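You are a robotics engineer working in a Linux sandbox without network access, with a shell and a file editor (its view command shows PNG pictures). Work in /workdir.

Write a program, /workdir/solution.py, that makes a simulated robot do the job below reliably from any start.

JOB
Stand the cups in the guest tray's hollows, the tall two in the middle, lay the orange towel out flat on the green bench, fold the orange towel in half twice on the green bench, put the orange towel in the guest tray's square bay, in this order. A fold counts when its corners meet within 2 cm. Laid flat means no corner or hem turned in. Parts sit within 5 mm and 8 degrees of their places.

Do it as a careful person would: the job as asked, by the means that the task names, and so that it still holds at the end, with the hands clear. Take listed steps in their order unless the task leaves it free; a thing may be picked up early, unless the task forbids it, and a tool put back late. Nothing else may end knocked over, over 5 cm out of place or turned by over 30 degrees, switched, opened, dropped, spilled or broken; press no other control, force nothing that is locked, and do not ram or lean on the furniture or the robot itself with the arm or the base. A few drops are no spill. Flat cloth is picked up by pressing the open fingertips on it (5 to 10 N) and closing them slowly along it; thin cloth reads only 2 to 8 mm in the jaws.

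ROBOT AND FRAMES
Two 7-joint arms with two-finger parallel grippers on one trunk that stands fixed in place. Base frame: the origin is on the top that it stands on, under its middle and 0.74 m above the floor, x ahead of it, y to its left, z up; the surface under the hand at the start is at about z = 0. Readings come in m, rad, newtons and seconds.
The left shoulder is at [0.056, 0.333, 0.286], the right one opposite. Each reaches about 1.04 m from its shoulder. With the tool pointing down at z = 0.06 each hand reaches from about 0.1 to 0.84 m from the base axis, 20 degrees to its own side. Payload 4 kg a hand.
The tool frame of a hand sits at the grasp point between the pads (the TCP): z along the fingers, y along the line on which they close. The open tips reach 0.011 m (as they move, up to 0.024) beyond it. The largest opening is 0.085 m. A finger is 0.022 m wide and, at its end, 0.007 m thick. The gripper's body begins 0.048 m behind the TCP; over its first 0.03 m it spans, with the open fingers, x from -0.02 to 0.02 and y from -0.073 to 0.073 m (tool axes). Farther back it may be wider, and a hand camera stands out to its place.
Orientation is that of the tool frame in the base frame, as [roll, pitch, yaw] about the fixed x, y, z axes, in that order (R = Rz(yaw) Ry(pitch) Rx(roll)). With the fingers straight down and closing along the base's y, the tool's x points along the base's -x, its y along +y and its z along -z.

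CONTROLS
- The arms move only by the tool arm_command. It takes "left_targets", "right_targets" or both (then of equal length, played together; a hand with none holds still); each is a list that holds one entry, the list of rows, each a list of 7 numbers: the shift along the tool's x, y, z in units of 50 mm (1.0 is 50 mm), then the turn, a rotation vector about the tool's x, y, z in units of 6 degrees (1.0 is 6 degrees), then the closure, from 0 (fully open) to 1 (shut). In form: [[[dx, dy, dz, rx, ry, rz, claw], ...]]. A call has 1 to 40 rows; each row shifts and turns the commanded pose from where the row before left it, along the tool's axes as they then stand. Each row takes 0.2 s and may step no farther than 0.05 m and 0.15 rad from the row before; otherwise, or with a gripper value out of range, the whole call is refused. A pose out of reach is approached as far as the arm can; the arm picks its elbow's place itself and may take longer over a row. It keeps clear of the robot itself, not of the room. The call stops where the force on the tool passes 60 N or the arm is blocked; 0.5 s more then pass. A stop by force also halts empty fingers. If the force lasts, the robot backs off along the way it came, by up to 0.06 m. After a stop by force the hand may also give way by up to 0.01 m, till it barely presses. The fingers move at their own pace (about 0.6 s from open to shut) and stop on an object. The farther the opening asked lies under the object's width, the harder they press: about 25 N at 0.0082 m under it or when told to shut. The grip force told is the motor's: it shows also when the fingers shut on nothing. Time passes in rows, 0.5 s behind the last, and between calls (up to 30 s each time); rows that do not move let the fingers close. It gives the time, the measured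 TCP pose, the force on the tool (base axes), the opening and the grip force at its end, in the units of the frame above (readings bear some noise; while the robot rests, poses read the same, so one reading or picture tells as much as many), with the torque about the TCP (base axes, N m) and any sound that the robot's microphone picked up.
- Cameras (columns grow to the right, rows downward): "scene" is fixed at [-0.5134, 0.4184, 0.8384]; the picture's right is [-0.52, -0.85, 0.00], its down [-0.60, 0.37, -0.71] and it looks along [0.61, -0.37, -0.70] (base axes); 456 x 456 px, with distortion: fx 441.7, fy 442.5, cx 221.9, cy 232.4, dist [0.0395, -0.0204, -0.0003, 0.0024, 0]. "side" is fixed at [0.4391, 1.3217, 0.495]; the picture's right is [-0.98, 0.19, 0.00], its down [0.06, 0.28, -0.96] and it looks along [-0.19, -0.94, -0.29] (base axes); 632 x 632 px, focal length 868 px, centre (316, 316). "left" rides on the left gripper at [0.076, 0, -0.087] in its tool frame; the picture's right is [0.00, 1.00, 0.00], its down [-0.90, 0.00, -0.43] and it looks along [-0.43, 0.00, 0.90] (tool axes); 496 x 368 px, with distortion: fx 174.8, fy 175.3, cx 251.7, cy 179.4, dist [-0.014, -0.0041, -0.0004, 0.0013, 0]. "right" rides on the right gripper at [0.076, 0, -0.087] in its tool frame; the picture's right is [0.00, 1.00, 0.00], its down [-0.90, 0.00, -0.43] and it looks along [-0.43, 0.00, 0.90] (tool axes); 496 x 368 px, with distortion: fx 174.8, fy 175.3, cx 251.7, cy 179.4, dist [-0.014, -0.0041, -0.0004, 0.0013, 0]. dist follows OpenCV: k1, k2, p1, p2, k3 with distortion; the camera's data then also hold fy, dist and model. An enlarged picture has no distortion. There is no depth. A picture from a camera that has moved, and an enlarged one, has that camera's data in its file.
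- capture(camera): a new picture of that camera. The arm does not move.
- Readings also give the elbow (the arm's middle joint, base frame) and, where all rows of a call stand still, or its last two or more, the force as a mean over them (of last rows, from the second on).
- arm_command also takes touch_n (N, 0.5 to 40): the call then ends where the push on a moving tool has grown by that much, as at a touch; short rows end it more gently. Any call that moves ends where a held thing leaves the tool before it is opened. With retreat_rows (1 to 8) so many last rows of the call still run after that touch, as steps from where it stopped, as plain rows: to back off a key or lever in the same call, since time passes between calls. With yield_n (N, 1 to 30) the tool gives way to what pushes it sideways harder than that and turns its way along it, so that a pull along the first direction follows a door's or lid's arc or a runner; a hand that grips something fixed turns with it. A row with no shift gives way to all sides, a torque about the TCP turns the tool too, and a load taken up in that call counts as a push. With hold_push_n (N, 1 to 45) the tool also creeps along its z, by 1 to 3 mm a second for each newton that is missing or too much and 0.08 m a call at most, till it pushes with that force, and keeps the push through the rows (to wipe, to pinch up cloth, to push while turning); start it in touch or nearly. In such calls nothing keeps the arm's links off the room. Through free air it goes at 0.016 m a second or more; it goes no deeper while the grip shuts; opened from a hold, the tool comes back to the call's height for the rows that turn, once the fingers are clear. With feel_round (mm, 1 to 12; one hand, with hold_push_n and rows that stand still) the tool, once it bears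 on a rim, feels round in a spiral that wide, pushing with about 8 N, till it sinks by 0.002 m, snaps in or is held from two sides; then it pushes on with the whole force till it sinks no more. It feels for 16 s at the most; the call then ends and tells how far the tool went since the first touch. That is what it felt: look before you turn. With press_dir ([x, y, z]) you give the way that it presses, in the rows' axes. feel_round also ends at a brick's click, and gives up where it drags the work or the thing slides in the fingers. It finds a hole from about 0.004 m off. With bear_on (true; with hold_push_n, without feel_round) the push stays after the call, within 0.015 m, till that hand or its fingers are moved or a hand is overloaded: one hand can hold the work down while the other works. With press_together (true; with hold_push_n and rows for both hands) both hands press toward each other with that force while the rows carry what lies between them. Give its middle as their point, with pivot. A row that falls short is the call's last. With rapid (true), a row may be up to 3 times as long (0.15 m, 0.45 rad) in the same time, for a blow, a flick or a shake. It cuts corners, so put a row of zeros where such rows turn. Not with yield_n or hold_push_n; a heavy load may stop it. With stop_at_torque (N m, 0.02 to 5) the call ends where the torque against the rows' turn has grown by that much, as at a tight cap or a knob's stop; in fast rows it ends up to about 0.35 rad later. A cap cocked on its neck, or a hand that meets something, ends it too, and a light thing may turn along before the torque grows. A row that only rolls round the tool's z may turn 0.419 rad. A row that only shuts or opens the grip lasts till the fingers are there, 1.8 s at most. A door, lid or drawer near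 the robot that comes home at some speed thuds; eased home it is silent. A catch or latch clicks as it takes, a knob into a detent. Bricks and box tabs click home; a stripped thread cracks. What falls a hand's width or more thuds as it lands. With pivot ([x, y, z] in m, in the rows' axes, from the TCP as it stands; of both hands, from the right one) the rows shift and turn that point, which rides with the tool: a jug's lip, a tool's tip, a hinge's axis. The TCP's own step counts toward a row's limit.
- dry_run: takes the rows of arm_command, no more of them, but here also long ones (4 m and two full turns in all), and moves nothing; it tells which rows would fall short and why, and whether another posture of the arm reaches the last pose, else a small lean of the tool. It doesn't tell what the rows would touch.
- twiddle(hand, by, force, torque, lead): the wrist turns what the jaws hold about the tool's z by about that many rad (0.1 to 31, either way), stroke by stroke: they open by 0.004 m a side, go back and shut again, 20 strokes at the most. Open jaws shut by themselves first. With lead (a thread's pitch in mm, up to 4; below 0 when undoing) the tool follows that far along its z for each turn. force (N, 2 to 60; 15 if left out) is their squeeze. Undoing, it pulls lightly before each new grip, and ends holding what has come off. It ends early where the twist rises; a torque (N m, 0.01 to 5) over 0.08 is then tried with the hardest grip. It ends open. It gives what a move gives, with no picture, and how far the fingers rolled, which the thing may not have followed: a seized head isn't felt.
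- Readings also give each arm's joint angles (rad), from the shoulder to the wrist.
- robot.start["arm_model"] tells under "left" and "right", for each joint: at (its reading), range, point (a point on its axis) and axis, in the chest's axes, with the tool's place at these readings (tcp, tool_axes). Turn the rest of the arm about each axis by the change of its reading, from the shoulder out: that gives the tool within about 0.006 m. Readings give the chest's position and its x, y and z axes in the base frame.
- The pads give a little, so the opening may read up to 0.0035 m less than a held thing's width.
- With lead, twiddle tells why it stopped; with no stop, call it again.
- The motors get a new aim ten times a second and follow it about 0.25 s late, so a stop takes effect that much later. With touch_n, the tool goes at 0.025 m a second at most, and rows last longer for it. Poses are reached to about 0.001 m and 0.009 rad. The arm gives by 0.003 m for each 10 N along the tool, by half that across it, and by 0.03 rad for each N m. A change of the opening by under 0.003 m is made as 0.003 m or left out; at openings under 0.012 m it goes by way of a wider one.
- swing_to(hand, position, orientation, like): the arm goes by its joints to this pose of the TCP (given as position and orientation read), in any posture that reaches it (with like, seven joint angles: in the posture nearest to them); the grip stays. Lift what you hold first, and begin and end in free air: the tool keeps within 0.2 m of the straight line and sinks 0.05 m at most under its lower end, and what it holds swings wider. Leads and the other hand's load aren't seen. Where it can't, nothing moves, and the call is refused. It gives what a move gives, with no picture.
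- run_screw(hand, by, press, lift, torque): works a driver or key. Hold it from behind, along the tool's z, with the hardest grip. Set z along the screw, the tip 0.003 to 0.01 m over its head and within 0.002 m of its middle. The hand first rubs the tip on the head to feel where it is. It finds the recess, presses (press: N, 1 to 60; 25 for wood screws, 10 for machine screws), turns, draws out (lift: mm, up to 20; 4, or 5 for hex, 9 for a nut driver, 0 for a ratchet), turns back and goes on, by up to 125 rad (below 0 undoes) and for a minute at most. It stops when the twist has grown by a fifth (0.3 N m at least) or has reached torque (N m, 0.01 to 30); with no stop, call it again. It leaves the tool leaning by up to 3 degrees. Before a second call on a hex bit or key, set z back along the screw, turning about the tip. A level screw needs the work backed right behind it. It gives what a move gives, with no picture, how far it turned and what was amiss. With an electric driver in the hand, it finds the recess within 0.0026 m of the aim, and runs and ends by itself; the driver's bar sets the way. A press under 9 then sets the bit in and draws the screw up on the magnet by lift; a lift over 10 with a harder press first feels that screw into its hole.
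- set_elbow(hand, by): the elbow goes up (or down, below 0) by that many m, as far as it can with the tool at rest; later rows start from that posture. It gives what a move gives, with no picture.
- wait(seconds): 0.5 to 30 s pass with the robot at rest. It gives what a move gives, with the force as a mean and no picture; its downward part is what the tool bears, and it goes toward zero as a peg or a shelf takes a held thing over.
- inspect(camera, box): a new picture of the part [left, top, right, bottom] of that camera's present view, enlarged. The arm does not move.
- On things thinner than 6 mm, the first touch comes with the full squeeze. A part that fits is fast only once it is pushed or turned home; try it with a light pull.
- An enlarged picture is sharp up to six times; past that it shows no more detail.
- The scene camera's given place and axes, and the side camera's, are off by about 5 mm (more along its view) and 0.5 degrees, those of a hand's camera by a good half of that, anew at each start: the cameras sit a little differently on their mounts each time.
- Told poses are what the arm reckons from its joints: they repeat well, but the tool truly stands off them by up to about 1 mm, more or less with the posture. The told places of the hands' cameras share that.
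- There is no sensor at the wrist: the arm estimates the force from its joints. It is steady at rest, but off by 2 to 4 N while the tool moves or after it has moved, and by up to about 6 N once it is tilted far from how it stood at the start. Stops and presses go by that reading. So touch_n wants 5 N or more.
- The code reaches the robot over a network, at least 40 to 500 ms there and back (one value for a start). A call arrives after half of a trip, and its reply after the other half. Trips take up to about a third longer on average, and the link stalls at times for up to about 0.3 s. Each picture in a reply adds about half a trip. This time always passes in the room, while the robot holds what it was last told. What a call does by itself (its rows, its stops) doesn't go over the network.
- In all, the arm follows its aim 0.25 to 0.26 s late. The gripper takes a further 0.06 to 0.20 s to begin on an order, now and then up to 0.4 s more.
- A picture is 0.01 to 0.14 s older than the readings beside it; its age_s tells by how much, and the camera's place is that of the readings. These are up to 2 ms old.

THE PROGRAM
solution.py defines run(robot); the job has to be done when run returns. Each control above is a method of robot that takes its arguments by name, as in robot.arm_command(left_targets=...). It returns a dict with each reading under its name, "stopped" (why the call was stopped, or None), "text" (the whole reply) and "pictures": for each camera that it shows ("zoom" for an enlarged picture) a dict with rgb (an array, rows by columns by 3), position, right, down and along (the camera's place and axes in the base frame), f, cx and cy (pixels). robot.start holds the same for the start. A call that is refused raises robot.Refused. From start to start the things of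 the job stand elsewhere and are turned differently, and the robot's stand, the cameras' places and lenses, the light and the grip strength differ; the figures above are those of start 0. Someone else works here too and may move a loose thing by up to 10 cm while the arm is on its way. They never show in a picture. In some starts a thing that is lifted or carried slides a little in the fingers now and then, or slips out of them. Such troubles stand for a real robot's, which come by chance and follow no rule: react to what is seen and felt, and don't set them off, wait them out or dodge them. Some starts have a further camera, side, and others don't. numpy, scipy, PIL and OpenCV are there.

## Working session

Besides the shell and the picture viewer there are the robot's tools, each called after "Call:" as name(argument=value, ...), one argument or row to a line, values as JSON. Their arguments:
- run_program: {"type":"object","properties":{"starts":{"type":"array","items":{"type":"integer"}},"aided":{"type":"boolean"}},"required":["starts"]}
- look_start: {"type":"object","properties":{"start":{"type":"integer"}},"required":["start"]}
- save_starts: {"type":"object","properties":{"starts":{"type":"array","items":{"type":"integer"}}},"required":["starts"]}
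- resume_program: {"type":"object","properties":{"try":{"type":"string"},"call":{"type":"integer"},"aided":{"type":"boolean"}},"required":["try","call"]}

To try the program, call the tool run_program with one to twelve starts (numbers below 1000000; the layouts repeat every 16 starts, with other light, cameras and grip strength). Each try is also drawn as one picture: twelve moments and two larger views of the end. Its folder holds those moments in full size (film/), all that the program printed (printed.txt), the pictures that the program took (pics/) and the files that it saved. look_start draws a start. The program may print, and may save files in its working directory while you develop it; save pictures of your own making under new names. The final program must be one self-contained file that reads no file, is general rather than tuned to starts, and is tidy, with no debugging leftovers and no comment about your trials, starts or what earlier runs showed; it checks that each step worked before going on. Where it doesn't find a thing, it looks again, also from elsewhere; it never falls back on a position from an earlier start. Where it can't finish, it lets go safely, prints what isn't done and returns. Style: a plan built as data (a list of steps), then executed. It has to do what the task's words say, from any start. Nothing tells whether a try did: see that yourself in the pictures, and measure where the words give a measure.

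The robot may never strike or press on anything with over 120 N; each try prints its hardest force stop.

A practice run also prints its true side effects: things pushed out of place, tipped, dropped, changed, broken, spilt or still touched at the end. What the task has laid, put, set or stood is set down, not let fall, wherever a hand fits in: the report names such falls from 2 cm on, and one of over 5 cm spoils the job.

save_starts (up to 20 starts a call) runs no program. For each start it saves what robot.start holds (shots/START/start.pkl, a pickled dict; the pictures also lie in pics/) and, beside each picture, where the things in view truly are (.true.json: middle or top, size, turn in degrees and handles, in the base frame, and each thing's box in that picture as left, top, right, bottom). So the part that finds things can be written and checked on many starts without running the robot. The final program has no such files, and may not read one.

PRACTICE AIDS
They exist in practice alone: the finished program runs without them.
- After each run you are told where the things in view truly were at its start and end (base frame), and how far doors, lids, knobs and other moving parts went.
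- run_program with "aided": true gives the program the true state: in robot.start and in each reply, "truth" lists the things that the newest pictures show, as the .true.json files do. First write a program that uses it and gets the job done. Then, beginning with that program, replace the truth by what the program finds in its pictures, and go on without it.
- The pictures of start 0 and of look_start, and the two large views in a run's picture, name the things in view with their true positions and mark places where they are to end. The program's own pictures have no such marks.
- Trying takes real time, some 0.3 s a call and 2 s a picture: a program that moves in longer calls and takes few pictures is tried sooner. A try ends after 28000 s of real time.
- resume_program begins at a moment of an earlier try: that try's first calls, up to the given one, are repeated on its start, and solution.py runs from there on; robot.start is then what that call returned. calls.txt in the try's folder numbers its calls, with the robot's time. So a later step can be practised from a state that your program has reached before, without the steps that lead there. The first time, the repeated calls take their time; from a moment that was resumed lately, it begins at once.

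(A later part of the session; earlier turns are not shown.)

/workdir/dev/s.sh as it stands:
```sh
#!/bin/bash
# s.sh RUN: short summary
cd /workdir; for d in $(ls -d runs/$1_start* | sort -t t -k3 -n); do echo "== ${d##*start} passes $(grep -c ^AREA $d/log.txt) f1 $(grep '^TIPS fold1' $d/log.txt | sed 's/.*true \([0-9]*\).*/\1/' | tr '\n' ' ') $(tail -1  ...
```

```bash
cd /workdir; for d in runs/063_start* runs/056_start*; do echo "== $d"; awk '/DONE lay/{exit} {print}' $d/log.txt | grep -E "^(TOWEL s |AREA)" | tail -2 | sed 's/, /,/g' | cut -c1-220;  grep -E "^(GAPS 1 |HELD)" $d/log.txt | grep -A1 -m1 "^GAPS 1" | sed 's/, /,/g'; done
```

```text
== runs/063_start76
TOWEL s [[0.254,0.056,0.001],[0.252,-0.216,0.001],[0.522,-0.221,0.001],[0.513,0.047,0.02]] 0.99 0.02
AREA 0.0748 [0.2664,0.265,0.2684,0.2696] [0.0,0.005,0.0071,0.0056] 0.99
GAPS 1 along [61,-217,-218,49] across [-481,-483,-487,-477] 0.5 0.024 z [1,1,2,24]
GAPS 1 along [77,-199,-192,79] across [-507,-493,-510,-509] 0.52 0.018 z [1,1,1,18]
== runs/063_start77
TOWEL s [[0.25,0.056,0.001],[0.249,-0.215,0.001],[0.519,-0.224,0.003],[0.521,0.046,0.01]] 0.98 0.01
AREA 0.0751 [0.2675,0.2699,0.2725,0.2707] [0.0001,0.0055,-0.0012,0.0024] 0.98
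GAPS 1 along [63,-215,-216,56] across [-481,-482,-488,-479] 0.51 0.014 z [2,1,2,13]
HELD [0.0029]
== runs/063_start78
TOWEL s [[0.253,0.05,0.003],[0.25,-0.218,0.001],[0.523,-0.221,0.005],[0.522,0.049,0.006]] 0.98 0.009
AREA 0.0749 [0.2697,0.2686,0.2677,0.2678] [0.0022,0.0075,-0.0005,0.0065] 0.98
GAPS 1 along [58,-217,-216,55] across [-480,-481,-487,-485] 0.52 0.015 z [1,2,4,5]
HELD [0.0027]
== runs/063_start79
TOWEL s [[0.252,0.056,0.001],[0.251,-0.216,0.001],[0.521,-0.22,0.005],[0.522,0.052,0.001]] 0.99 0.009
AREA 0.0754 [0.2703,0.2666,0.2679,0.2716] [-0.0011,0.0123,0.0014,0.0055] 0.99
GAPS 1 along [60,-218,-219,54] across [-481,-481,-483,-485] 0.52 0.014 z [1,1,4,4]
HELD [0.0032]
== runs/063_start80
TOWEL s [[0.25,0.056,0.001],[0.248,-0.218,0.001],[0.516,-0.219,0.001],[0.516,0.051,0.001]] 0.98 0.014
AREA 0.0751 [0.2653,0.2628,0.2659,0.2732] [0.0009,0.0142,0.0076,0.0035] 0.98
GAPS 1 along [61,-217,-213,58] across [-482,-481,-484,-478] 0.5 0.016 z [1,2,4,3]
HELD [0.0028]
== runs/063_start81
TOWEL s [[0.252,0.05,0.002],[0.25,-0.216,0.002],[0.518,-0.221,0.001],[0.518,0.047,0.013]] 0.97 0.013
AREA 0.0742 [0.2651,0.2655,0.2658,0.2657] [-0.0006,0.0189,0.0016,0.005] 0.97
GAPS 1 along [58,-216,-216,55] across [-483,-485,-487,-481] 0.5 0.014 z [1,1,2,13]
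HELD [0.0028]
== runs/063_start82
TOWEL s [[0.252,-0.219,0.001],[0.513,-0.198,0.027],[0.519,0.06,0.005],[0.248,0.055,0.004]] 0.97 0.027
AREA 0.0755 [0.2721,0.2699,0.2647,0.2697] [-0.0006,0.0051,0.0142,-0.0018] 0.97
GAPS 1 along [-220,-204,58,58] across [-485,-477,-489,-484] 0.5 0.028 z [5,28,9,1]
GAPS 1 along [-219,-208,57,58] across [-485,-482,-489,-484] 0.51 0.024 z [5,24,9,1]
== runs/063_start83
TOWEL s [[0.251,0.055,0.001],[0.25,-0.219,0.001],[0.522,-0.223,0.003],[0.519,0.05,0.006]] 0.98 0.008
AREA 0.0747 [0.2701,0.2688,0.2667,0.2693] [0.0061,0.0002,0.0052,0.0029] 0.98
GAPS 1 along [61,-216,-220,54] across [-481,-483,-488,-485] 0.5 0.015 z [1,1,2,8]
GAPS 1 along [61,-216,-220,53] across [-483,-483,-489,-486] 0.51 0.015 z [1,1,2,7]
== runs/063_start84
TOWEL s [[0.253,0.051,0.002],[0.251,-0.217,0.001],[0.521,-0.221,0.004],[0.52,0.052,0.01]] 0.99 0.01
AREA 0.0751 [0.2686,0.2701,0.2678,0.2664] [-0.0004,0.005,0.0025,0.0086] 0.99
GAPS 1 along [58,-217,-217,56] across [-480,-481,-482,-484] 0.51 0.016 z [1,1,7,10]
HELD [0.0033]
== runs/063_start85
TOWEL s [[0.248,0.053,0.002],[0.254,-0.216,0.004],[0.517,-0.218,0.001],[0.521,0.054,0.003]] 0.97 0.01
AREA 0.074 [0.2619,0.2675,0.2698,0.2683] [0.0017,0.0173,0.0024,0.0012] 0.97
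GAPS 1 along [59,-216,-215,58] across [-484,-481,-482,-484] 0.51 0.013 z [1,3,4,7]
HELD [0.0092]
== runs/063_start86
TOWEL s [[0.232,0.05,0.001],[0.231,-0.215,0.001],[0.502,-0.221,0.003],[0.502,0.051,0.003]] 0.98 0.011
AREA 0.0745 [0.2693,0.2701,0.2665,0.2639] [0.0002,0.0061,0.0057,0.0105] 0.98
GAPS 1 along [57,-217,-217,55] across [-463,-461,-465,-460] 0.49 0.015 z [1,2,4,8]
HELD [0.0029]
== runs/063_start87
TOWEL s [[0.252,0.056,0.001],[0.251,-0.218,0.001],[0.52,-0.225,0.005],[0.524,0.047,0.001]] 1.0 0.011
AREA 0.0754 [0.2687,0.2705,0.2692,0.2708] [0.0006,0.0046,0.0078,0.0051] 1.0
GAPS 1 along [60,-216,-220,54] across [-484,-482,-486,-484] 0.52 0.015 z [1,1,6,4]
HELD [0.0032]
== runs/056_start64
TOWEL s [[0.251,0.057,0.002],[0.25,-0.218,0.001],[0.523,-0.223,0.001],[0.519,0.048,0.001]] 0.98 0.011
AREA 0.0749 [0.2712,0.264,0.267,0.2734] [0.0024,0.0033,0.0047,-0.0013] 0.98
GAPS 1 along [60,-217,-219,54] across [-484,-483,-488,-482] 0.52 0.014 z [1,1,2,3]
HELD [0.0029]
== runs/056_start65
TOWEL s [[0.254,0.053,0.002],[0.253,-0.216,0.001],[0.521,-0.225,0.001],[0.522,0.05,0.006]] 0.98 0.011
AREA 0.0748 [0.2672,0.2683,0.2672,0.269] [0.001,0.0075,0.0018,0.0065] 0.98
GAPS 1 along [59,-216,-221,55] across [-480,-482,-485,-485] 0.5 0.016 z [1,1,2,7]
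HELD [0.0032]
== runs/056_start66
TOWEL s [[0.252,0.054,0.001],[0.255,-0.217,0.002],[0.525,-0.225,0.004],[0.518,0.049,0.007]] 0.98 0.009
AREA 0.0749 [0.2698,0.2681,0.2668,0.2689] [0.0082,0.0083,-0.0041,0.0027] 0.98
GAPS 1 along [62,-212,-221,54] across [-483,-482,-486,-485] 0.52 0.014 z [1,4,8,10]
HELD [0.0032]
== runs/056_start67
TOWEL s [[0.253,0.055,0.001],[0.251,-0.217,0.001],[0.52,-0.226,0.004],[0.521,0.047,0.004]] 0.98 0.011
AREA 0.0746 [0.2682,0.2665,0.2679,0.2701] [-0.0002,0.004,0.0077,0.0074] 0.98
GAPS 1 along [61,-217,-221,50] across [-482,-482,-486,-486] 0.49 0.015 z [1,1,3,7]
HELD [0.0029]
== runs/056_start68
TOWEL s [[0.253,0.055,0.001],[0.25,-0.214,0.001],[0.521,-0.223,0.007],[0.523,0.05,0.003]] 0.98 0.012
AREA 0.0749 [0.2679,0.2701,0.2682,0.2683] [0.0011,0.0015,-0.0009,0.0055] 0.98
GAPS 1 along [62,-216,-215,57] across [-482,-484,-488,-485] 0.51 0.016 z [1,1,8,5]
HELD [0.0036]
== runs/056_start69
TOWEL s [[0.252,0.051,0.001],[0.252,-0.216,0.001],[0.521,-0.216,0.001],[0.52,0.055,0.006]] 0.99 0.01
AREA 0.0751 [0.2684,0.266,0.2659,0.2667] [0.0006,0.0157,0.0006,0.0107] 0.99
GAPS 1 along [56,-218,-217,55] across [-481,-480,-484,-486] 0.52 0.014 z [1,1,3,8]
HELD [0.0029]
== runs/056_start70
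TOWEL s [[0.233,0.057,0.001],[0.23,-0.217,0.001],[0.502,-0.223,0.006],[0.503,0.051,0.003]] 0.99 0.013
AREA 0.0754 [0.2717,0.2709,0.2698,0.271] [0.0031,0.0018,-0.0003,0.0032] 0.99
GAPS 1 along [61,-216,-218,57] across [-462,-461,-466,-464] 0.5 0.014 z [1,1,4,5]
HELD [0.0028]
== runs/056_start71
TOWEL s [[0.252,0.055,0.002],[0.252,-0.215,0.001],[0.521,-0.225,0.003],[0.524,0.048,0.001]] 0.98 0.01
AREA 0.0751 [0.2669,0.269,0.2716,0.2685] [0.0064,0.0002,0.0072,0.0051] 0.98
GAPS 1 along [60,-215,-220,54] across [-481,-483,-488,-485] 0.5 0.015 z [1,2,3,1]
HELD [0.0031]
== runs/056_start72
TOWEL s [[0.252,0.057,0.001],[0.251,-0.213,0.001],[0.522,-0.222,0.005],[0.522,0.05,0.001]] 0.99 0.009
AREA 0.0752 [0.2697,0.2697,0.2686,0.2685] [-0.0003,0.0016,0.0118,0.0043] 0.99
GAPS 1 along [62,-215,-218,56] across [-483,-483,-487,-483] 0.51 0.014 z [1,1,6,3]
HELD [0.003]
== runs/056_start73
TOWEL s [[0.232,0.136,0.001],[0.228,-0.136,0.001],[0.5,-0.144,0.003],[0.505,0.128,0.001]] 0.99 0.012
AREA 0.0756 [0.2676,0.2696,0.2708,0.2709] [0.0019,0.0064,0.0049,0.0048] 0.99
GAPS 1 along [142,-135,-137,137] across [-462,-465,-466,-463] 0.52 0.013 z [1,1,4,3]
HELD [0.0035]
== runs/056_start74
TOWEL s [[0.251,0.056,0.001],[0.25,-0.218,0.001],[0.52,-0.225,0.007],[0.518,0.049,0.001]] 0.98 0.015
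AREA 0.0746 [0.2707,0.2708,0.2669,0.2716] [0.0,0.0041,0.0048,0.0035] 0.98
GAPS 1 along [61,-217,-221,54] across [-483,-481,-483,-486] 0.51 0.014 z [1,1,6,2]
HELD [0.0027]
== runs/056_start75
TOWEL s [[0.252,0.106,0.002],[0.251,-0.166,0.001],[0.522,-0.171,0.003],[0.52,0.101,0.001]] 0.98 0.013
AREA 0.075 [0.2695,0.2699,0.2662,0.2703] [0.0008,0.0088,0.0066,0.0053] 0.98
GAPS 1 along [109,-166,-169,104] across [-480,-483,-486,-486] 0.52 0.016 z [1,1,2,1]
HELD [0.0027]
```

```bash
cd /workdir; python3 dev/trk.py 063 76 82 85 86 81 84 | cut -c1-160
```

```text
063_start76
  fold1    [4, -1, 1] [-4, -12, 23]
    SIZE [275, 135, 279, 137] [1, 3, 11, 2]
    VAR comb
  fold1    [17, 7, 0] [2, 2, 17]
    SIZE [277, 140, 276, 134] [1, 7, 1, 1]
    HELD [0.0037]
  2        [493, -196, 1] [19, 6, 0] [-3, -28, 0] [-1, -13, 12] top 0.033 gap 40/40
    SIZE [134, 142, 151, 139] [4, 16, 6, 4]
    VAR comb
  2        [494, -195, 1] [18, 6, 0] [-2, -29, 0] [0, -14, 10] top 0.033 gap 40/40
    SIZE [135, 143, 153, 138] [4, 16, 6, 4]
    VAR draw 0.015 0.008 0.014 -0.002
  2        [494, -200, 1] [18, 5, 0] [-2, -28, 0] [0, -16, 9] top 0.034 gap 39/39
    SIZE [135, 143, 153, 139] [3, 16, 6, 3]
    HELD [0.0044]
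  pinched  [497, -202, 1] [19, 5, 0] [0, -28, 0] [5, -12, 10] top 0.046 gap 38/38
  bay      [520, 184, 7] [21, 15, 0] [13, -17, 0] [13, 3, 11] top 0.037 gap 33/33
    SIZE [139, 138, 153, 154] [3, 4, 15, 5]
    BAY [7, -1] [5, 2] 12
    VAR slide
  bay      [504, 173, 7] [23, 10, 0] [9, -20, 0] [13, 0, 11] top 0.036 gap 33/33
    SIZE [138, 152, 158, 141] [4, 14, 6, 1]
    BAY [1, 0] [0, 3] 1
    VAR draw 0.021 0.008 0.014 -0.002
  bay      [504, 162, 7] [25, 9, 0] [8, -21, 0] [16, -4, 9] top 0.036 gap 34/34
    SIZE [141, 152, 150, 142] [7, 13, 6, 2]
    BAY [4, -11] [4, -8] 1
    VAR slide
  bay      [501, 173, 7] [25, 9, 0] [9, -21, 0] [16, -3, 9] top 0.036 gap 34/34
    SIZE [140, 152, 153, 142] [7, 13, 7, 1]
    BAY [0, 0] [0, 3] 1
    VAR draw 0.018 0.008 0.014 -0.002
  bay      [501, 164, 7] [25, 8, 0] [8, -22, 0] [15, -6, 9] top 0.036 gap 34/34
    SIZE [143, 152, 148, 142] [9, 12, 6, 1]
    BAY [2, -8] [2, -5] 0
    VAR slide
  bay      [502, 173, 7] [24, 10, 0] [9, -22, 0] [14, -5, 9] top 0.035 gap 35/35
    SIZE [142, 153, 150, 143] [8, 12, 6, 2]
    BAY [1, 0] [1, 2] 1
063_start81
  fold1    [2, 0, 1] [-2, -3, 12]
    SIZE [135, 275, 138, 277] [2, 0, 7, 7]
    HELD [0.0028]
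  2        [487, -221, 1] [3, -2, 1] [-3, -9, 3] [-6, 2, 12] top 0.032 gap 15/11
    SIZE [137, 135, 144, 137] [2, 4, 9, 1]
    HELD [0.0048]
  pinched  [491, -222, 1] [2, -2, 1] [-3, -10, 2] [-6, 2, 11] top 0.033 gap 15/12
  bay      [518, 171, 7] [10, 11, 0] [3, 3, 4] [-3, 17, 10] top 0.03 gap 20/17
    SIZE [135, 138, 141, 136] [1, 6, 9, 6]
    BAY [0, 2] [-3, 3] 7
    VAR slide
  bay      [511, 163, 7] [10, 9, 0] [3, 2, 5] [-1, 17, 11] top 0.029 gap 20/17
    SIZE [134, 140, 142, 139] [2, 8, 8, 6]
    BAY [0, 1] [-3, 2] 0
063_start82
  fold1    [-8, 16, 23] [5, 0, 8]
    SIZE [137, 275, 137, 278] [1, 3, 8, 2]
    VAR comb
  fold1    [-3, 11, 19] [5, -1, 8]
    SIZE [278, 138, 276, 135] [1, 6, 1, 0]
    HELD [0.01]
  fold1    [-3, 11, 19] [3, 1, 18]
    SIZE [139, 279, 139, 259] [5, 1, 7, 1]
063_start84
  fold1    [1, 0, 6] [4, -2, 9]
    SIZE [277, 134, 278, 139] [0, 3, 8, 1]
    HELD [0.0033]
  2        [486, -219, 1] [1, -1, 1] [-7, -7, 3] [-12, -3, 11] top 0.03 gap 17/13
    SIZE [140, 133, 139, 139] [2, 4, 6, 3]
    HELD [0.0036]
  pinched  [483, -226, 1] [1, 0, 1] [-9, -2, 4] [-15, 3, 12] top 0.041 gap 20/16
  bay      [507, 163, 7] [2, 0, 2] [-11, 3, 5] [-14, 10, 14] top 0.036 gap 22/19
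    SIZE [147, 141, 135, 136] [4, 2, 2, 2]
    BAY [-7, 4] [-6, 6] -2
    VAR slide
  bay      [516, 161, 7] [2, 1, 1] [-11, 3, 5] [-14, 11, 14] top 0.029 gap 23/19
    SIZE [147, 138, 135, 139] [3, 1, 2, 4]
    BAY [-1, 0] [0, 3] 0
    VAR comb
  bay      [516, 163, 7] [2, 0, 1] [-10, 2, 5] [-13, 9, 13] top 0.035 gap 21/17
    SIZE [138, 148, 138, 135] [4, 4, 1, 2]
    BAY [-2, 1] [-1, 3] 0
    VAR comb
  bay      [517, 164, 7] [2, 0, 1] [-11, 2, 4] [-14, 8, 13] top 0.035 gap 22/18
    SIZE [138, 147, 139, 135] [4, 4, 2, 2]
    BAY [-2, 1] [-1, 4] 1
    VAR comb
  bay      [515, 164, 7] [2, 0, 1] [-10, 2, 4] [-13, 8, 14] top 0.035 gap 21/17
    SIZE [138, 146, 139, 136] [3, 4, 2, 2]
    BAY [-4, 1] [-3, 4] 1
    VAR slide
  bay      [516, 162, 7] [2, 0, 1] [-10, 2, 4] [-13, 8, 13] top 0.03 gap 21/17
    SIZE [146, 139, 136, 139] [3, 2, 2, 4]
    BAY [-1, 1] [0, 2] 0
063_start85
  fold1    [1, 1, 1] [0, -1, 6]
    SIZE [274, 137, 278, 138] [1, 6, 7, 1]
    HELD [0.0092]
  fold1    [1, 1, 1] [-8, 3, 19]
    SIZE [280, 138, 259, 139] [3, 4, 5, 3]
    HELD [0.008]
  fold1    [1, 0, 1] [3, -10, 7]
    SIZE [284, 139, 249, 141] [4, 5, 2, 8]
063_start86
  fold1    [4, 0, 2] [-3, -2, 7]
    SIZE [134, 275, 136, 277] [1, 1, 4, 5]
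    HELD [0.0029]
  2        [461, -248, 1] [4, 0, 1] [-4, -8, 25] [-14, -10, 36] top 0.042 gap 41/21
    SIZE [106, 135, 149, 141] [0, 5, 7, 4]
```

```bash
cd /workdir; for d in runs/063_start* runs/056_start* runs/05[0-5]_start*; do [ -f $d/log.txt ] || continue; echo -n "${d##*/} "; awk '/DONE fold the towel in half$/{f=1} f' $d/log.txt | grep -E -m2 "^(TOUCH|HELD)" | sed 's/, /,/g' | tr '\n' ' '; grep -m1 "^GAPS free" $d/log.txt | sed 's/, /,/g; s/.*\] 0/0/'| tr '\n' ' '; echo; done
```

```text
063_start76 TOUCH 0.0012 -0.019 -0.0186 [0.2,-0.2,2.7] HELD [0.0037] 0.25 0.038 z [27,1,1,1] 
063_start77 TOUCH 0.0011 0.019 0.0246 [0.4,-0.1,3.6] HELD [0.0029] 0.26 0.034 z [25,1,2,3] 
063_start78 TOUCH 0.0012 0.019 0.0256 [-0.1,-1.5,6.4] HELD [0.0027] 0.26 0.034 z [25,2,4,6] 
063_start79 TOUCH 0.002 0.019 0.0216 [-1.2,0.1,5.2] HELD [0.0032] 0.26 0.032 z [20,1,2,14] 
063_start80 TOUCH 0.0016 0.019 0.0186 [-0.7,-0.2,5.5] HELD [0.0028] 0.25 0.033 z [22,1,1,13] 
063_start81 TOUCH 0.0012 0.019 0.0216 [-1.6,0.9,7.1] HELD [0.0028] 0.26 0.034 z [22,1,2,7] 
063_start82 TOUCH 0.0008 -0.019 -0.0206 [-0.5,-1.6,6.0] HELD [0.01] 
063_start83 TOUCH 0.001 0.019 0.0206 [-1.0,0.3,6.7] HELD [0.003] 0.26 0.035 z [18,1,2,6] 
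063_start84 TOUCH 0.0019 0.019 0.0216 [0.1,1.6,5.0] HELD [0.0033] 0.25 0.032 z [27,1,2,5] 
063_start85 TOUCH 0.0017 0.019 0.0196 [-0.5,-2.8,6.3] HELD [0.0092] 
063_start86 TOUCH 0.0014 0.019 0.0206 [-0.4,-1.3,3.7] HELD [0.0029] 0.23 0.049 z [38,1,4,29] 
063_start87 TOUCH 0.0013 0.019 0.0226 [-1.1,-2.4,6.8] HELD [0.0032] 0.27 0.033 z [18,1,3,6] 
056_start64 TOUCH 0.0015 0.019 0.0246 [0.3,-0.3,6.7] HELD [0.0029] 0.27 0.023 z [18,1,2,11] 
056_start65 TOUCH 0.0013 0.019 0.0186 [-0.2,-1.1,4.9] HELD [0.0032] 0.26 0.034 z [24,1,1,13] 
056_start66 TOUCH 0.0012 0.019 0.0226 [-0.2,-0.6,6.2] HELD [0.0032] 0.26 0.036 z [22,1,4,6] 
056_start67 TOUCH 0.0011 0.019 0.0226 [0.0,-1.4,6.1] HELD [0.0029] 0.27 0.033 z [19,1,2,9] 
056_start68 TOUCH 0.0014 0.019 0.0266 [-0.1,-0.8,7.1] HELD [0.0036] 0.26 0.039 z [23,1,6,10] 
056_start69 TOUCH 0.0008 0.019 0.0216 [0.2,-0.5,4.3] HELD [0.0029] 0.26 0.032 z [23,1,3,3] 
056_start70 TOUCH 0.0015 0.019 0.0196 [-0.6,-2.4,3.5] HELD [0.0028] 0.26 0.038 z [20,1,2,5] 
056_start71 TOUCH 0.001 0.019 0.0226 [-3.4,0.4,4.9] HELD [0.0031] 0.26 0.034 z [20,1,1,12] 
056_start72 TOUCH 0.0011 0.019 0.0206 [-0.8,-2.2,7.1] HELD [0.003] 0.27 0.032 z [22,1,2,11] 
056_start73 TOUCH 0.001 0.019 0.0186 [-1.7,-0.9,5.4] HELD [0.0035] 0.27 0.037 z [17,1,3,8] 
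056_start74 TOUCH 0.0008 0.019 0.0176 [0.3,-0.2,3.8] HELD [0.0027] 0.26 0.033 z [22,1,5,12] 
056_start75 TOUCH 0.0012 0.019 0.0156 [-0.5,-0.5,4.6] HELD [0.0027] 0.27 0.034 z [21,1,2,10] 
050_start10 0.33 0.031 z [17,1,4,18] 
051_start10 0.27 0.025 z [15,7,10,12] 
052_start10 0.27 0.017 z [8,1,4,6] 
053_start49 0.25 0.037 z [20,4,3,20] 
053_start50 0.27 0.033 z [21,1,2,5] 
053_start51 0.27 0.02 z [16,1,2,3] 
053_start52 0.25 0.035 z [21,1,2,8] 
053_start53 
053_start54 
053_start55 0.26 0.033 z [16,22,1,3] 
053_start56 0.26 0.035 z [21,1,2,26] 
053_start57 0.27 0.031 z [23,1,2,11] 
053_start61 
053_start62 0.25 0.039 z [18,3,2,27] 
053_start63 0.27 0.043 z [25,1,2,6] 
054_start10 0.26 0.02 z [8,1,4,7] 
055_start10 0.26 0.025 z [14,7,10,13] 
```

```bash
cd /workdir; dev/s.sh 056 | cut -c1-200 | grep -v "^$" | head -120
```

```text
== 64 passes 3 f1 5 7  done
HELD [0.0029]; 
   fold2 4 est 12 true 12/6 [[2,3,1],[-1,-2,2],[-3,2,8],[0,3,13]]  HELD [0.0029]; HELD [0.0036]; BAY [-4,8] [-2,8] -7; 
   bay 4 est 25 true 24/21 [[2,11,1],[10,5,4],[9,10,12],[22,5,12]]  VAR brush 0.013 0.07 0.0; BAY [-4,-9] [-2,-9] -5; 
   bay 4 est 19 true 19/15 [[0,7,1],[9,1,4],[6,6,10],[14,3,13]]  VAR brush 0.013 0.07 0.0; BAY [-3,-19] [-1,-19] -4; 
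   bay 4 est 17 true 17/11 [[1,6,1],[9,1,4],[6,5,9],[12,3,13]]  VAR slide; BAY [-1,-1] [2,-1] 2; 
   bay 4 est 17 true 17/12 [[1,5,1],[10,1,3],[6,5,9],[13,3,13]]  
== 65 passes 20 f1 6 9  not done: lay the towel flat; fold the towel in half; bring 
HELD [0.0032]; 
   fold2 4 est 26 true 29/20 [[-2,0,1],[3,4,1],[-4,6,5],[11,15,22]]  VAR comb; 
   fold2 4 est 16 true 17/12 [[-1,0,1],[4,4,1],[-4,6,4],[6,9,13]]  HELD [0.0036]; BAY [0,0] [4,3] 3; 
   bay 4 est 59 true 21/18 [[1,7,1],[-2,2,2],[-3,9,5],[14,11,12]]  VAR brush 0.01 0.07 0.0; BAY [0,-34] [5,-30] 3; 
   bay 4 est 62 true 21/18 [[-1,7,1],[-4,2,2],[-5,9,5],[12,11,12]]  VAR brush 0.01 0.07 0.0; BAY [3,-48] [7,-46] 4; 
   bay 4 est 12 true 16/8 [[4,13,1],[4,8,2],[4,14,4],[10,14,16]]  
   RESTART square the towel up in the bay  
   HANGOUT  HELD [0.0016]; HELD [0.0016,0.002]; HELD [0.0064,0.0024]; HELD [0.0024,0.0024]; HELD [0.0032,0.0024]; HELD [0.0,0.002]; HELD [0.0028,0.0024]; HELD [0.0024,0.0028]; HELD [0.0024,0.0024]; HE
== 66 passes 3 f1 11 12  done
HELD [0.0032]; 
   fold2 4 est 12 true 15/12 [[9,6,1],[0,1,4],[-1,0,6],[6,3,15]]  HELD [0.0032]; BAY [2,-4] [2,-2] 2; 
   bay 4 est 18 true 21/16 [[3,9,1],[2,4,4],[6,5,5],[18,5,14]]  VAR slide; BAY [1,0] [2,1] -2; 
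   bay 4 est 19 true 21/16 [[2,7,1],[2,2,4],[6,4,5],[18,4,14]]  VAR brush 0.013 0.03 0.03; BAY [-3,-21] [-2,-19] -6; 
   bay 4 est 18 true 21/17 [[2,7,1],[3,2,4],[6,5,5],[18,4,13]]  VAR slide; BAY [0,0] [0,2] -1; 
   bay 4 est 18 true 20/16 [[3,8,1],[3,3,4],[7,5,5],[19,5,13]]  
== 67 passes 3 f1 6 13  done
HELD [0.0029]; 
   fold2 4 est 19 true 18/14 [[4,5,1],[-1,0,2],[-4,8,9],[2,13,14]]  VAR comb; 
   fold2 4 est 16 true 17/11 [[3,3,1],[-1,-1,2],[-4,7,8],[2,10,14]]  HELD [0.0029]; HELD [0.0033]; BAY [2,9] [2,7] 3; 
   bay 4 est 17 true 17/16 [[1,2,1],[4,7,1],[-1,9,8],[15,6,11]]  VAR slide; BAY [-1,1] [0,-1] 0; 
   bay 4 est 18 true 17/16 [[1,1,1],[3,5,1],[-1,9,8],[15,4,11]]  
== 68 passes 19 f1 8 7  not done: lay the towel flat; fold the towel in half; bring 
HELD [0.0036]; 
   fold2 4 est 13 true 14/10 [[0,3,1],[0,-2,6],[-4,3,8],[1,8,14]]  HELD [0.002]; HELD [0.0028]; 
   RESTART put the towel in the tray's bay  
   HANGOUT  HELD [0.0025]; HELD [0.0025,0.002]; HELD [0.0025,0.0]; HELD [0.0,0.0025]; HELD [0.0025,0.0028]; 
   HANGOUT  HELD [0.0025]; HELD [0.0028,0.0028]; HELD [0.0025,0.0064]; HELD [0.0025,0.0028]; HELD [0.0025,0.0084]; HELD [0.0025,0.0025]; 
   HANGOUT  HELD [0.0025]; HELD [0.002,0.002]; HELD [0.0025,0.0025]; HELD [0.0028,0.0025]; HELD [0.0025,0.0025]; 
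== 69 passes 4 f1 5 9  done
HELD [0.0029]; 
   fold2 4 est 17 true 17/14 [[3,3,1],[5,0,3],[-4,6,4],[2,13,12]]  HELD [0.0094]; BAY [3,-5] [5,-2] 10; 
   bay 4 est 17 true 17/16 [[1,7,1],[3,3,3],[-1,9,3],[12,15,9]]  VAR slide; BAY [2,-1] [3,1] 0; 
   bay 4 est 17 true 18/17 [[2,6,1],[3,2,3],[-1,10,3],[12,16,9]]  
== 70 passes 19 f1 6 6  not done: lay the towel flat; fold the towel in half; bring 
HELD [0.0028]; 
   fold2 4 est 14 true 15/8 [[1,2,1],[0,-1,2],[1,1,5],[6,2,15]]  HELD [0.0028]; HELD [0.0039]; BAY [-3,-1] [-1,1] 0; 
   bay 4 est 30 true 31/28 [[1,7,1],[1,5,3],[12,7,7],[29,2,13]]  VAR brush 0.013 0.03 0.03; BAY [-5,-10] [-2,-8] -3; 
   bay 4 est 24 true 25/21 [[1,5,1],[1,3,3],[9,5,6],[22,3,14]]  VAR brush 0.013 0.03 0.03; BAY [-7,-22] [-4,-19] -6; 
   bay 4 est 23 true 24/20 [[2,5,1],[1,2,3],[10,5,6],[21,2,14]]  VAR brush 0.013 0.03 0.03; BAY [-10,-33] [-7,-30] -11; 
   bay 4 est 13 true 23/18 [[4,5,1],[4,2,3],[11,6,8],[22,4,14]]  VAR slide; BAY [-1,-1] [2,2] 1; 
   bay 4 est 23 true 23/20 [[2,5,1],[1,2,3],[9,5,6],[21,2,14]]  VAR brush 0.013 0.03 0.03; BAY [-4,-16] [-1,-13] -5; 
   bay 4 est 21 true 22/19 [[2,4,1],[1,1,3],[10,5,6],[20,3,14]]  
   RESTART square the towel up in the bay  
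   HANGOUT  HELD [0.0023]; HELD [0.0012,0.0021]; HELD [0.0023,0.0023]; HELD [0.0023,0.0023]; HELD [0.0023,0.0021]; HELD [0.0023,0.0023]; HELD [0.0023,0.0023]; HELD [0.0023,0.0023]; 
   HANGOUT  HELD [0.0021]; HELD [0.0021,0.0021]; HELD [0.0023,0.0023]; HELD [0.0,0.0023]; HELD [0.0053,0.0069]; HELD [0.0023,0.0]; HELD [0.0023,0.0023]; HELD [0.0023,0.0023]; 
== 71 passes 3 f1 7 7  done
HELD [0.0031]; 
   fold2 4 est 16 true 13/8 [[-1,0,1],[4,6,1],[-1,3,10],[4,6,12]]  HELD [0.0062]; BAY [8,-5] [8,-6] 11; 
   bay 4 est 21 true 18/17 [[3,4,1],[5,10,1],[2,8,9],[19,5,9]]  VAR comb; BAY [5,-4] [6,-5] 11; 
   bay 4 est 19 true 17/16 [[3,6,1],[5,10,1],[2,9,9],[18,5,9]]  VAR comb; BAY [2,-1] [3,-2] 11; 
   bay 4 est 19 true 17/16 [[3,5,1],[5,10,1],[2,8,9],[18,4,9]]  VAR comb; BAY [1,0] [2,-1] 10; 
   bay 4 est 17 true 17/16 [[2,4,1],[4,10,1],[2,8,9],[17,4,9]]  VAR slide; BAY [-1,1] [0,0] 1; 
   bay 4 est 17 true 17/16 [[2,3,1],[4,9,1],[1,7,9],[16,3,10]]  
== 72 passes 3 f1 7 6  done
HELD [0.003]; 
   fold2 4 est 15 true 17/12 [[11,5,1],[8,0,2],[3,9,3],[2,10,14]]  HELD [0.0048]; BAY [4,7] [5,4] 5; 
   bay 4 est 13 true 14/9 [[1,8,1],[-3,3,2],[4,6,6],[6,6,13]]  VAR slide; BAY [1,1] [1,-2] 0; 
   bay 4 est 13 true 14/8 [[1,7,1],[-2,3,2],[5,5,5],[6,5,13]]  
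== 73 passes 3 f1 4 5  done
HELD [0.0035]; 
   fold2 4 est 12 true 13/7 [[5,1,1],[3,-1,2],[-2,3,5],[0,3,13]]  HELD [0.0029]; HELD [0.0035]; BAY [5,7] [6,6] 6; 
   bay 4 est 17 true 20/18 [[1,10,1],[3,8,3],[0,9,8],[17,4,10]]  VAR slide; BAY [0,1] [1,1] 1; 
   bay 4 est 17 true 19/17 [[1,9,1],[3,7,3],[1,9,8],[17,3,10]]  
== 74 passes 3 f1 7 8  done
HELD [0.0027]; 
   fold2 4 est 7 true 11/8 [[8,2,1],[4,0,2],[0,2,6],[5,4,11]]  HELD [0.0032]; BAY [-4,5] [-3,3] -3; 
   bay 4 est 17 true 18/17 [[6,8,1],[5,6,3],[1,8,7],[17,2,12]]  VAR slide; BAY [0,0] [1,-2] 1; 
   bay 4 est 18 true 17/17 [[6,8,1],[5,5,3],[1,8,7],[17,3,12]]  
== 75 passes 11 f1 4 8 11 8  not done: put the towel in the tray's bay; square the towel 
HELD [0.0027]; 
   fold2 4 est 16 true 16/11 [[3,5,1],[1,1,2],[-3,5,8],[6,12,14]]  HELD [0.003]; HELD [0.003]; HELD [0.003]; HELD [0.0034]; BAY [1,3] [0,4] 4; 
   bay 4 est 26 true 26/25 [[3,10,1],[2,8,2],[9,10,8],[27,6,10]]  VAR brush 0.01 0.03 0.03; BAY [-5,-19] [-5,-19] -7; 
   bay 4 est 26 true 25/25 [[3,10,1],[1,8,2],[9,9,8],[25,6,9]]  VAR brush 0.01 0.03 0.03; BAY [-11,-37] [-11,-37] -13; 
   bay 4 est 10 true 22/13 [[9,9,1],[10,7,5],[21,6,14],[10,11,23]]  VAR slide; BAY [-1,0] [-1,0] -1; 
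   bay 4 est 25 true 25/24 [[2,10,1],[2,7,3],[9,9,10],[25,5,10]]  VAR brush 0.01 0.03 0.03; BAY [-7,-20] [-7,-20] -11; 
   bay 4 est 24 true 25/23 [[1,9,1],[1,7,3],[8,9,10],[24,5,10]]  VAR brush 0.01 0.03 0.03; BAY [-11,-34] [-11,-34] -16; 
   bay 4 est 9 true 20/14 [[10,8,1],[11,5,4],[23,5,13],[10,10,21]]  
   RESTART square the towel up in the bay  
   HANGOUT  HELD [0.0019]; HELD [0.0023,0.0011]; HELD [0.0023,0.0019]; HELD [0.0027,0.0]; HELD [0.0023,0.0023]; HELD [0.0015,0.0023]; HELD [0.0023,0.0023]; HELD [0.0023,0.0023]; HELD [0.0042]; 
   fold2 4 est 47 true 28/16 [[4,7,1],[10,-1,3],[17,14,20],[6,11,28]]  VAR comb; 
   fold2 4 est 36 true 37/36 [[8,33,1],[13,24,2],[23,2,15],[5,33,26]]  
```

```bash
cd /workdir; cat dev/xlib.py dev/x13.py dev/v.sh dev/mk.sh dev/callno.py; cat dev/vm.py; tail -40 runs/063_start85/calls.txt | cut -c1-150; nproc
```

```text
# ---- experiment helpers
def snap(rig,tag,look,half,cam='right'):
    position,axes=rig.measured(cam); lens=rig.lens
    pts=look+half*np.array(list(product((-1,1),(-1,1),(-0.5,0.5))))
    seen=(pts-position-axes@CAMERA_PLACE)@axes@CAMERA_AXES
    px=[lens['cx'],lens['cy']]+lens['f']*seen[:,:2]/np.maximum(seen[:,2:],0.02)
    size=np.array(lens['rgb'].shape[1::-1]); low=np.clip(px.min(0),0,size-40); high=np.clip(px.max(0),low+40,size)
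    d=rig.call('inspect',camera=cam,box=[int(v) for v in (*low,*high)])['pictures']['zoom']
    COUNT[0]+=1; im=np.ascontiguousarray(np.asarray(d['rgb'])[...,::-1]); cv2.putText(im,f'{tag} w{1000*rig.width(cam):.1f}',(5,25),0,0.9,(255,0,0),2); cv2.imwrite(f'p{COUNT[0]:02d}_{tag}.png',im)
def quick_job(robot,tray=(0.42,0.23)):
    job=Job(robot); job.tray=Tray(np.array(tray),0.0)
    for t in robot.start.get('truth',[]):
        if t['name']=='guest tray': job.tray=Tray(np.array(t['centre'][:2]),0.0)
    job.rig.lens=job.rig.picture().data
    return job

RUN=int(os.getcwd().split('/')[-1].split('_')[0]) if '_start' in os.getcwd() else 0
def packet_job(robot,folds=2):
    job=quick_job(robot); job.folds=folds
    t=true_towel(job.rig); job.towel_left=(np.array(t['centre'][:2]),0.14 if folds==2 else 0.18)
    C=np.array(t['own_corners']); job.laid=Laid(job.work,-np.sign(C[:,0].mean()-t['centre'][0]),False)
    look_at_towel(job); return job
def carry(job,bite=0.029,aside=0.025,depth=0.004,step=0.0024,bay=True,thick=0.0032,over=0.04,snaps=False):
    rig=job.rig; note('VAR carry',bite,aside,depth,step,over)
    way = max(TRAY_SIDES @ job.tray.axes, key=lambda side: side @ LEFT)
    a, b, c, d = from_side(job.towel.quad, way)
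    aside*=job.laid.onward
    sweep = Sweep((a + b) / 2+aside*unit(b-a), leftward(unit(b - a)), bite, step)
    lifted = Pose(sweep.pin + 0.02 * way, 0.015, sweep.start.heading, 0.0)
    end = Pose(job.tray.bay + way * (dist(a + b, c + d) / 4 - bite + 0.012)+0.8*aside*leftward(way), 0.01+BAY_FLOOR,
               lifted.heading + wrap(bearing(-way) - bearing(sweep.inward)), 0.0)
    rim = (end.xy - job.tray.centre) @ way + TRAY_HALF[1]
    apart = end.shifted(way * 0.012).but(opening=0.04)
    off = [end.blend(apart, 0.5), apart, apart, apart, apart.shifted(up=0.02), apart.shifted(up=0.08)]
    poses = rig.fit_all({"left": [sweep.start, lifted] + [end.shifted(-way * run).but(z=z) for run, z in (
        (rim + 0.04, over), (rim - 0.03, over), (0.03, 0.028), (0, end.z))]+off})["left"]
    if not sweep.take(rig, "left", poses[0], thick, depth, (0.001,0.02)): return
    if snaps: snap(rig,'pinched',at_height(sweep.pin,0.01),0.05,'left')
    rig.go("left", *poses[1:3], step=0.015); gaps(rig,'dragged'); note('HELD',rig.width('left'))
    rig.go("left", *poses[3:6], step=0.015); gaps(rig,'carried')
    if snaps: snap(rig,'carried',at_height(end.xy,0.01),0.05,'left')
    rig.go("left", *poses[6:], step=0.015); gaps(rig, 'free')
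def hem_state(job):
    C=np.array(true_towel(job.rig)['own_corners']); q=job.towel.quad
    corner,axes=open_corners(job)[0]
    L=(C[:,:2]-corner)@axes.T; top=C[:,2].argmax() if not hasattr(job,'top') else job.top; job.top=top
    return corner,axes,L[top,0],L[:,0].min()
def draw_top(job,step=-0.002,opening=0.05,depth=0.003,side=0.028,on=0.005,keep=0.005):
    rig=job.rig; corner,axes,top,low=hem_state(job); by=top-low-keep; floor=job.tray.floor(job.towel.centre)
    note('VAR draw',step,opening,depth,side,on,'by',by)
    sweep=Sweep(corner+np.array([low+on,side])@axes,-axes[0],0.0,step)
    way=rig.fit_all({'left':[sweep.pose(sweep.start.heading,o,0.0) for o in np.linspace(opening,opening-by,max(2,int(by/0.0035)+1))]})['left']
    lo=press_on(rig,{'left':way[0]},floor+0.0016+way[0].z,depth)['left']; note('TOUCH',lo.z+depth-way[0].z-floor,rig.force('left'))
    way=[p.shifted(up=lo.z-way[0].z) for p in way]
    rig.go('left',*way,way[-1]); gaps(rig,'drawn')
    rig.go('left',*(way[-1].shifted(up=up) for up in (0.002,0.01,0.04,0.1))); gaps(rig,'free')
def jog(job,step=0.002,depth=0.002,side=0.028,inside=0.008,keep=0.005):
    rig=job.rig; corner,axes,top,low=hem_state(job); by=top-low-keep; floor=job.tray.floor(job.towel.centre)
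    note('VAR jog',step,depth,side,inside,'by',by)
    sweep=Sweep(corner+np.array([low,side])@axes,axes[0],top-low+inside,step)
    way=rig.fit_all({'left':[sweep.pose(sweep.start.heading,o,0.0) for o in np.linspace(sweep.bite+0.008,sweep.bite-by,max(2,int((by+0.008)/0.0035)+1))]})['left']
    lo=press_on(rig,{'left':way[0]},floor+0.003+way[0].z,depth)['left']; note('TOUCH',lo.z+depth-way[0].z-floor,rig.force('left'))
    way=[p.shifted(up=lo.z-way[0].z) for p in way]
    rig.go('left',*way,way[-1]); gaps(rig,'jogged')
    rig.go('left',*(way[-1].shifted(up=up) for up in (0.002,0.01,0.04,0.1))); gaps(rig,'free')
def excess(job):
    look_at_towel(job); s=hem_state(job); return s[2]-s[3]
#!/bin/bash
# v.sh LIB "python body of run(robot)"
cd /workdir; { echo; echo "def run(robot):"; echo "$2" | sed 's/^/    /'; } > tmp/body.py; dev/mk3.sh dev/xlib.py $1 tmp/body.py >/dev/null
#!/bin/bash
cd /workdir; cat src/10_core.py dev/devhead.py "$@" > solution.py; python3 -m py_compile solution.py && date
import sys,glob
run,tag=sys.argv[1:3]
for d in sorted(glob.glob(f'/workdir/runs/{run}_start*'),key=lambda d:int(d.split('start')[1])):
    t=None; out=[]; calls=[l.split() for l in open(d+'/calls.txt') if l[0].isdigit()]
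    for l in open(d+'/log.txt'):
        if l.startswith('  t'): t=float(l.split()[1])
        if l.startswith('TOWEL '+tag+' '): out.append(next((f'{c[0]}({c[1]}s)' for c in calls if float(c[1])>t and c[3]=='inspect'),None))
    print(d.split('/')[-1],out)
"""vm.py n w files...: montage of raw pictures from v*.pkl / c*.pkl:k"""
import sys,pickle,glob,numpy as np,cv2
n,w=int(sys.argv[1]),int(sys.argv[2]); ims=[]
for a in sys.argv[3:]:
    g,_,k=a.partition(':')
    for f in sorted(glob.glob('/workdir/runs/'+g)):
        if f.endswith('png'): L=[cv2.imread(f)]
        else:
            d=pickle.load(open(f,'rb')); L=[np.asarray(v['rgb'])[...,::-1] for v in ([d['views'][int(i)] for i in k if int(i)<len(d['views'])] if 'views' in d else [d])]
        for im in L:
            s=w/max(im.shape[:2]); im=cv2.resize(np.ascontiguousarray(im),None,fx=s,fy=s,interpolation=cv2.INTER_AREA); c=np.zeros((w,w,3),np.uint8); c[:im.shape[0],:im.shape[1]]=im[:w,:w]
            cv2.putText(c,f.split('start')[-1][:-4],(3,14),0,0.5,(255,0,0),1); ims.append(c)
ims+=[ims[0]*0]*(-len(ims)%n); cv2.imwrite('/workdir/tmp/m.png',np.vstack([np.hstack(ims[i:i+n]) for i in range(0,len(ims),n)]))
59 160.1 s arm_command
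60 162.8 s arm_command
61 166.2 s arm_command
62 169.3 s arm_command
63 172.4 s arm_command
64 176.4 s arm_command
65 176.4 s inspect
66 181.6 s arm_command
67 181.7 s inspect
68 183.3 s arm_command
69 183.3 s inspect
70 184.7 s arm_command
71 184.8 s inspect
72 186.2 s arm_command
73 186.2 s inspect
74 190.1 s arm_command
75 190.2 s inspect
76 191.6 s arm_command
77 191.6 s inspect
78 193.0 s arm_command
79 193.1 s inspect
80 194.5 s arm_command
81 194.5 s inspect
82 199.2 s arm_command
83 203.4 s arm_command
84 204.9 s arm_command
85 209.3 s arm_command
86 212.0 s arm_command
87 216.2 s arm_command
88 224.8 s arm_command
89 225.7 s arm_command
90 225.8 s inspect
91 230.2 s arm_command
92 234.4 s arm_command
93 235.9 s arm_command
94 240.3 s arm_command
95 243.1 s arm_command
96 247.2 s arm_command
97 251.8 s arm_command
98 251.8 s inspect
2
```

```bash
cd /workdir; for s in 85 86 82; do echo == $s; awk '/DONE bring the first|VAR comb/{f=1} f' runs/063_start$s/log.txt | sed 's/, /,/g; s/| l [^|]*|/|/; s/ez.*//' | cut -c1-150 | head -24; grep -c . runs/063_start$s/calls.txt; done; sed -n 78,100p runs/063_start86/calls.txt; ls runs/063_start86 runs/063_start86/film
```

```text
== 85
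DONE bring the first fold's corners together
  t 199.2 arm | r [0.3797,-0.4799,0.2314] F[0.8,-0.3,1.3] w0.0848 g0.0 
  t 203.4 arm | r [0.4489,0.0446,0.1297] F[1.4,0.3,-0.7] w0.056 g0.2 
  t 204.9 arm | r [0.4511,0.0447,0.0212] F[-0.5,-2.8,6.3] w0.0564 g2.0 
TOUCH 0.0017 0.019 0.0196 [-0.5,-2.8,6.3]
  t 209.3 arm | r [0.451,0.0173,0.0291] F[0.5,0.4,-0.1] w0.0092 g31.1 
HELD [0.0092]
GAPS pinched along [29,-213,-212,14] across [-479,-483,-484,-463] 0.47 0.039 z [15,3,4,39]
  t 212.0 arm | r [0.4505,0.0443,0.1016] F[1.5,-1.0,-1.1] w0.056 g0.0 
TOWEL released [[0.484,0.045,0.007],[0.483,-0.213,0.003],[0.484,-0.212,0.004],[0.476,0.048,0.026]] 0.5 0.026
  t 216.2 arm | r [0.3793,-0.4802,0.2309] F[2.2,-0.4,1.0] w0.0832 g0.1 
  t 224.8 arm | r [0.3793,-0.4802,0.2309] F[2.3,-0.4,1.0] w0.0832 g0.1 
  t 225.7 arm | r [0.3793,-0.4801,0.2309] F[2.2,-0.4,1.0] w0.0832 g0.1 
TOWEL fold1 [[0.484,0.045,0.007],[0.483,-0.213,0.003],[0.484,-0.212,0.004],[0.476,0.048,0.026]] 0.5 0.026
GAPS 1 along [45,-213,-212,48] across [-484,-483,-484,-476] 0.5 0.026 z [7,3,4,26]
SIZE [280,138,259,139] [3,4,5,3]
  t 230.2 arm | r [0.3797,-0.4794,0.2308] F[0.6,-0.5,1.2] w0.0832 g0.1 
  t 234.4 arm | r [0.4468,0.0357,0.1298] F[2.0,-1.1,0.7] w0.056 g0.0 
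  t 235.9 arm | r [0.4474,0.0357,0.0212] F[-0.8,0.5,5.2] w0.0564 g1.3 
TOUCH 0.0017 0.019 0.0206 [-0.8,0.5,5.2]
  t 240.3 arm | r [0.4436,0.0078,0.029] F[0.1,0.2,0.2] w0.008 g29.7 
HELD [0.008]
GAPS pinched along [17,-213,-213,12] across [-476,-483,-484,-474] 0.45 0.033 z [17,3,4,31]
  t 243.1 arm | r [0.4477,0.0353,0.1017] F[1.0,-1.3,0.4] w0.0564 g0.0 
98
== 86
DONE bring the first fold's corners together
  t 176.7 arm | r [0.3797,-0.4795,0.2305] F[0.5,0.3,-0.1] w0.0852 g0.1 
  t 181.0 arm | r [0.4256,0.0458,0.1307] F[-1.0,-2.0,-1.0] w0.0564 g0.0 
  t 182.7 arm | r [0.4269,0.0458,0.0209] F[-0.4,-1.3,3.7] w0.0564 g1.0 
TOUCH 0.0014 0.019 0.0206 [-0.4,-1.3,3.7]
  t 187.7 arm | r [0.4266,0.0178,0.0292] F[0.1,-0.8,-0.4] w0.0029 g40.5 
HELD [0.0029]
GAPS pinched along [33,-213,-213,18] across [-452,-462,-466,-461] 0.45 0.032 z [8,2,4,31]
  t 191.8 arm | r [0.4276,-0.1771,0.0399] F[-0.9,0.5,1.3] w0.0029 g39.5 
  t 194.7 arm | r [0.4272,-0.1772,0.1134] F[-0.9,-1.9,-0.1] w0.03 g0.1 
GAPS free along [-190,-214,-213,-201] across [-462,-462,-466,-466] 0.23 0.049 z [38,1,4,29]
  t 199.4 arm | r [0.4274,-0.223,0.1037] F[1.8,-1.0,-0.6] w0.0 g32.1 
  t 202.5 arm | r [0.3797,-0.4807,0.2309] F[-0.6,0.6,-0.3] w0.0852 g0.0 
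  t 211.2 arm | r [0.38,-0.4804,0.2307] F[-0.6,0.6,-0.2] w0.0852 g0.2 
  t 212.2 arm | r [0.3801,-0.4803,0.2307] F[-0.5,0.7,-0.2] w0.0852 g0.1 
TOWEL fold2 [[0.447,-0.258,0.037],[0.461,-0.248,0.001],[0.465,-0.248,0.002],[0.457,-0.256,0.026]] 0.24 0.042
GAPS 2 along [-258,-248,-248,-256] across [-447,-461,-465,-457] 0.24 0.042 z [37,1,2,26]
SIZE [106,135,149,141] [0,5,7,4]
85
== 82
VAR comb
  t 254.4 arm | r [0.3795,-0.4789,0.2313] F[0.4,0.8,1.1] w0.0852 g0.0 
  t 256.5 set | r [0.3796,-0.4789,0.2313] F[0.4,0.9,1.1] w0.0852 g0.0 
  t 258.3 arm | r [0.3795,-0.4789,0.2314] F[0.4,0.8,1.1] w0.0852 g0.1 
  t 262.5 arm | r [0.3796,-0.4789,0.2313] F[0.4,0.9,1.2] w0.0852 g0.0 
  t 270.7 arm | r [0.3796,-0.4788,0.2313] F[0.3,0.8,1.2] w0.0852 g0.1 
  t 272.8 set | r [0.3796,-0.4789,0.2313] F[0.4,0.8,1.1] w0.0852 g0.0 
TOWEL fold1 [[0.485,-0.219,0.005],[0.482,-0.208,0.024],[0.489,0.057,0.009],[0.484,0.058,0.001]] 0.51 0.024
GAPS 1 along [-219,-208,57,58] across [-485,-482,-489,-484] 0.51 0.024 z [5,24,9,1]
SIZE [278,138,276,135] [1,6,1,0]
  t 278.5 arm | r [0.3795,-0.4789,0.2313] F[0.3,0.8,1.1] w0.0852 g0.0 
  t 280.7 arm | r [0.3796,-0.4789,0.2314] F[0.3,0.7,1.1] w0.0852 g0.1 
  t 282.6 arm | r [0.3795,-0.4789,0.2313] F[0.3,0.8,1.1] w0.0852 g0.1 
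  t 284.6 arm | r [0.3795,-0.4789,0.2313] F[0.4,0.8,1.2] w0.0852 g0.1 
TIPS fold1 4 est 32 [[1,6,2],[1,6,6],[33,4,6],[11,8,24]] true 22/11 [[1,6,5],[12,9,24]]
  t 289.2 arm | r [0.3796,-0.4788,0.2313] F[0.4,0.6,1.1] w0.0852 g0.0 
  t 291.1 set | r [0.3796,-0.4789,0.2313] F[0.4,0.6,1.2] w0.0852 g0.0 
  t 293.3 arm | r [0.3796,-0.4789,0.2314] F[0.4,0.6,1.1] w0.0852 g0.0 
  t 295.3 arm | r [0.3796,-0.4789,0.2313] F[0.3,0.6,1.1] w0.0852 g0.0 
  t 297.2 arm | r [0.3796,-0.4789,0.2313] F[0.4,0.6,1.1] w0.0852 g0.0 
TIPS fold1 4 est 8 [[-1,2,2],[-1,2,10]] true 9/5 [[-2,7,1],[-1,2,9]]
  t 302.2 arm | r [0.3802,-0.4795,0.2314] F[-0.7,-1.7,0.7] w0.0852 g0.1 
  t 306.6 arm | r [0.4505,0.0438,0.1293] F[-1.0,0.1,1.0] w0.0564 g0.0 
  t 308.4 arm | r [0.4498,0.0444,0.0203] F[-0.5,-1.6,6.0] w0.0568 g1.8 
127
78 187.7 s arm_command
79 191.8 s arm_command
80 194.7 s arm_command
81 199.4 s arm_command
82 202.5 s arm_command
83 211.2 s arm_command
84 212.2 s arm_command
85 212.4 s inspect
runs/063_start86:
c07_fold1.pkl
c08_fold1.pkl
calls.txt
film
film.png
log.txt
pics
printed.txt
solution.py
v01_s.pkl
v01_s.png
v02_plan.pkl
v02_plan.png
v03_s.pkl
v03_s.png
v04_plan.pkl
v04_plan.png
v05_s.pkl
v05_s.png
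v06_fold1.pkl
v06_fold1.png
v09_fold2.pkl
v09_fold2.png

runs/063_start86/film:
00_0s.png
01_12s.png
02_30s.png
03_47s.png
04_71s.png
05_84s.png
06_106s.png
07_123s.png
08_148s.png
09_166s.png
10_199s.png
11_213s.png
```

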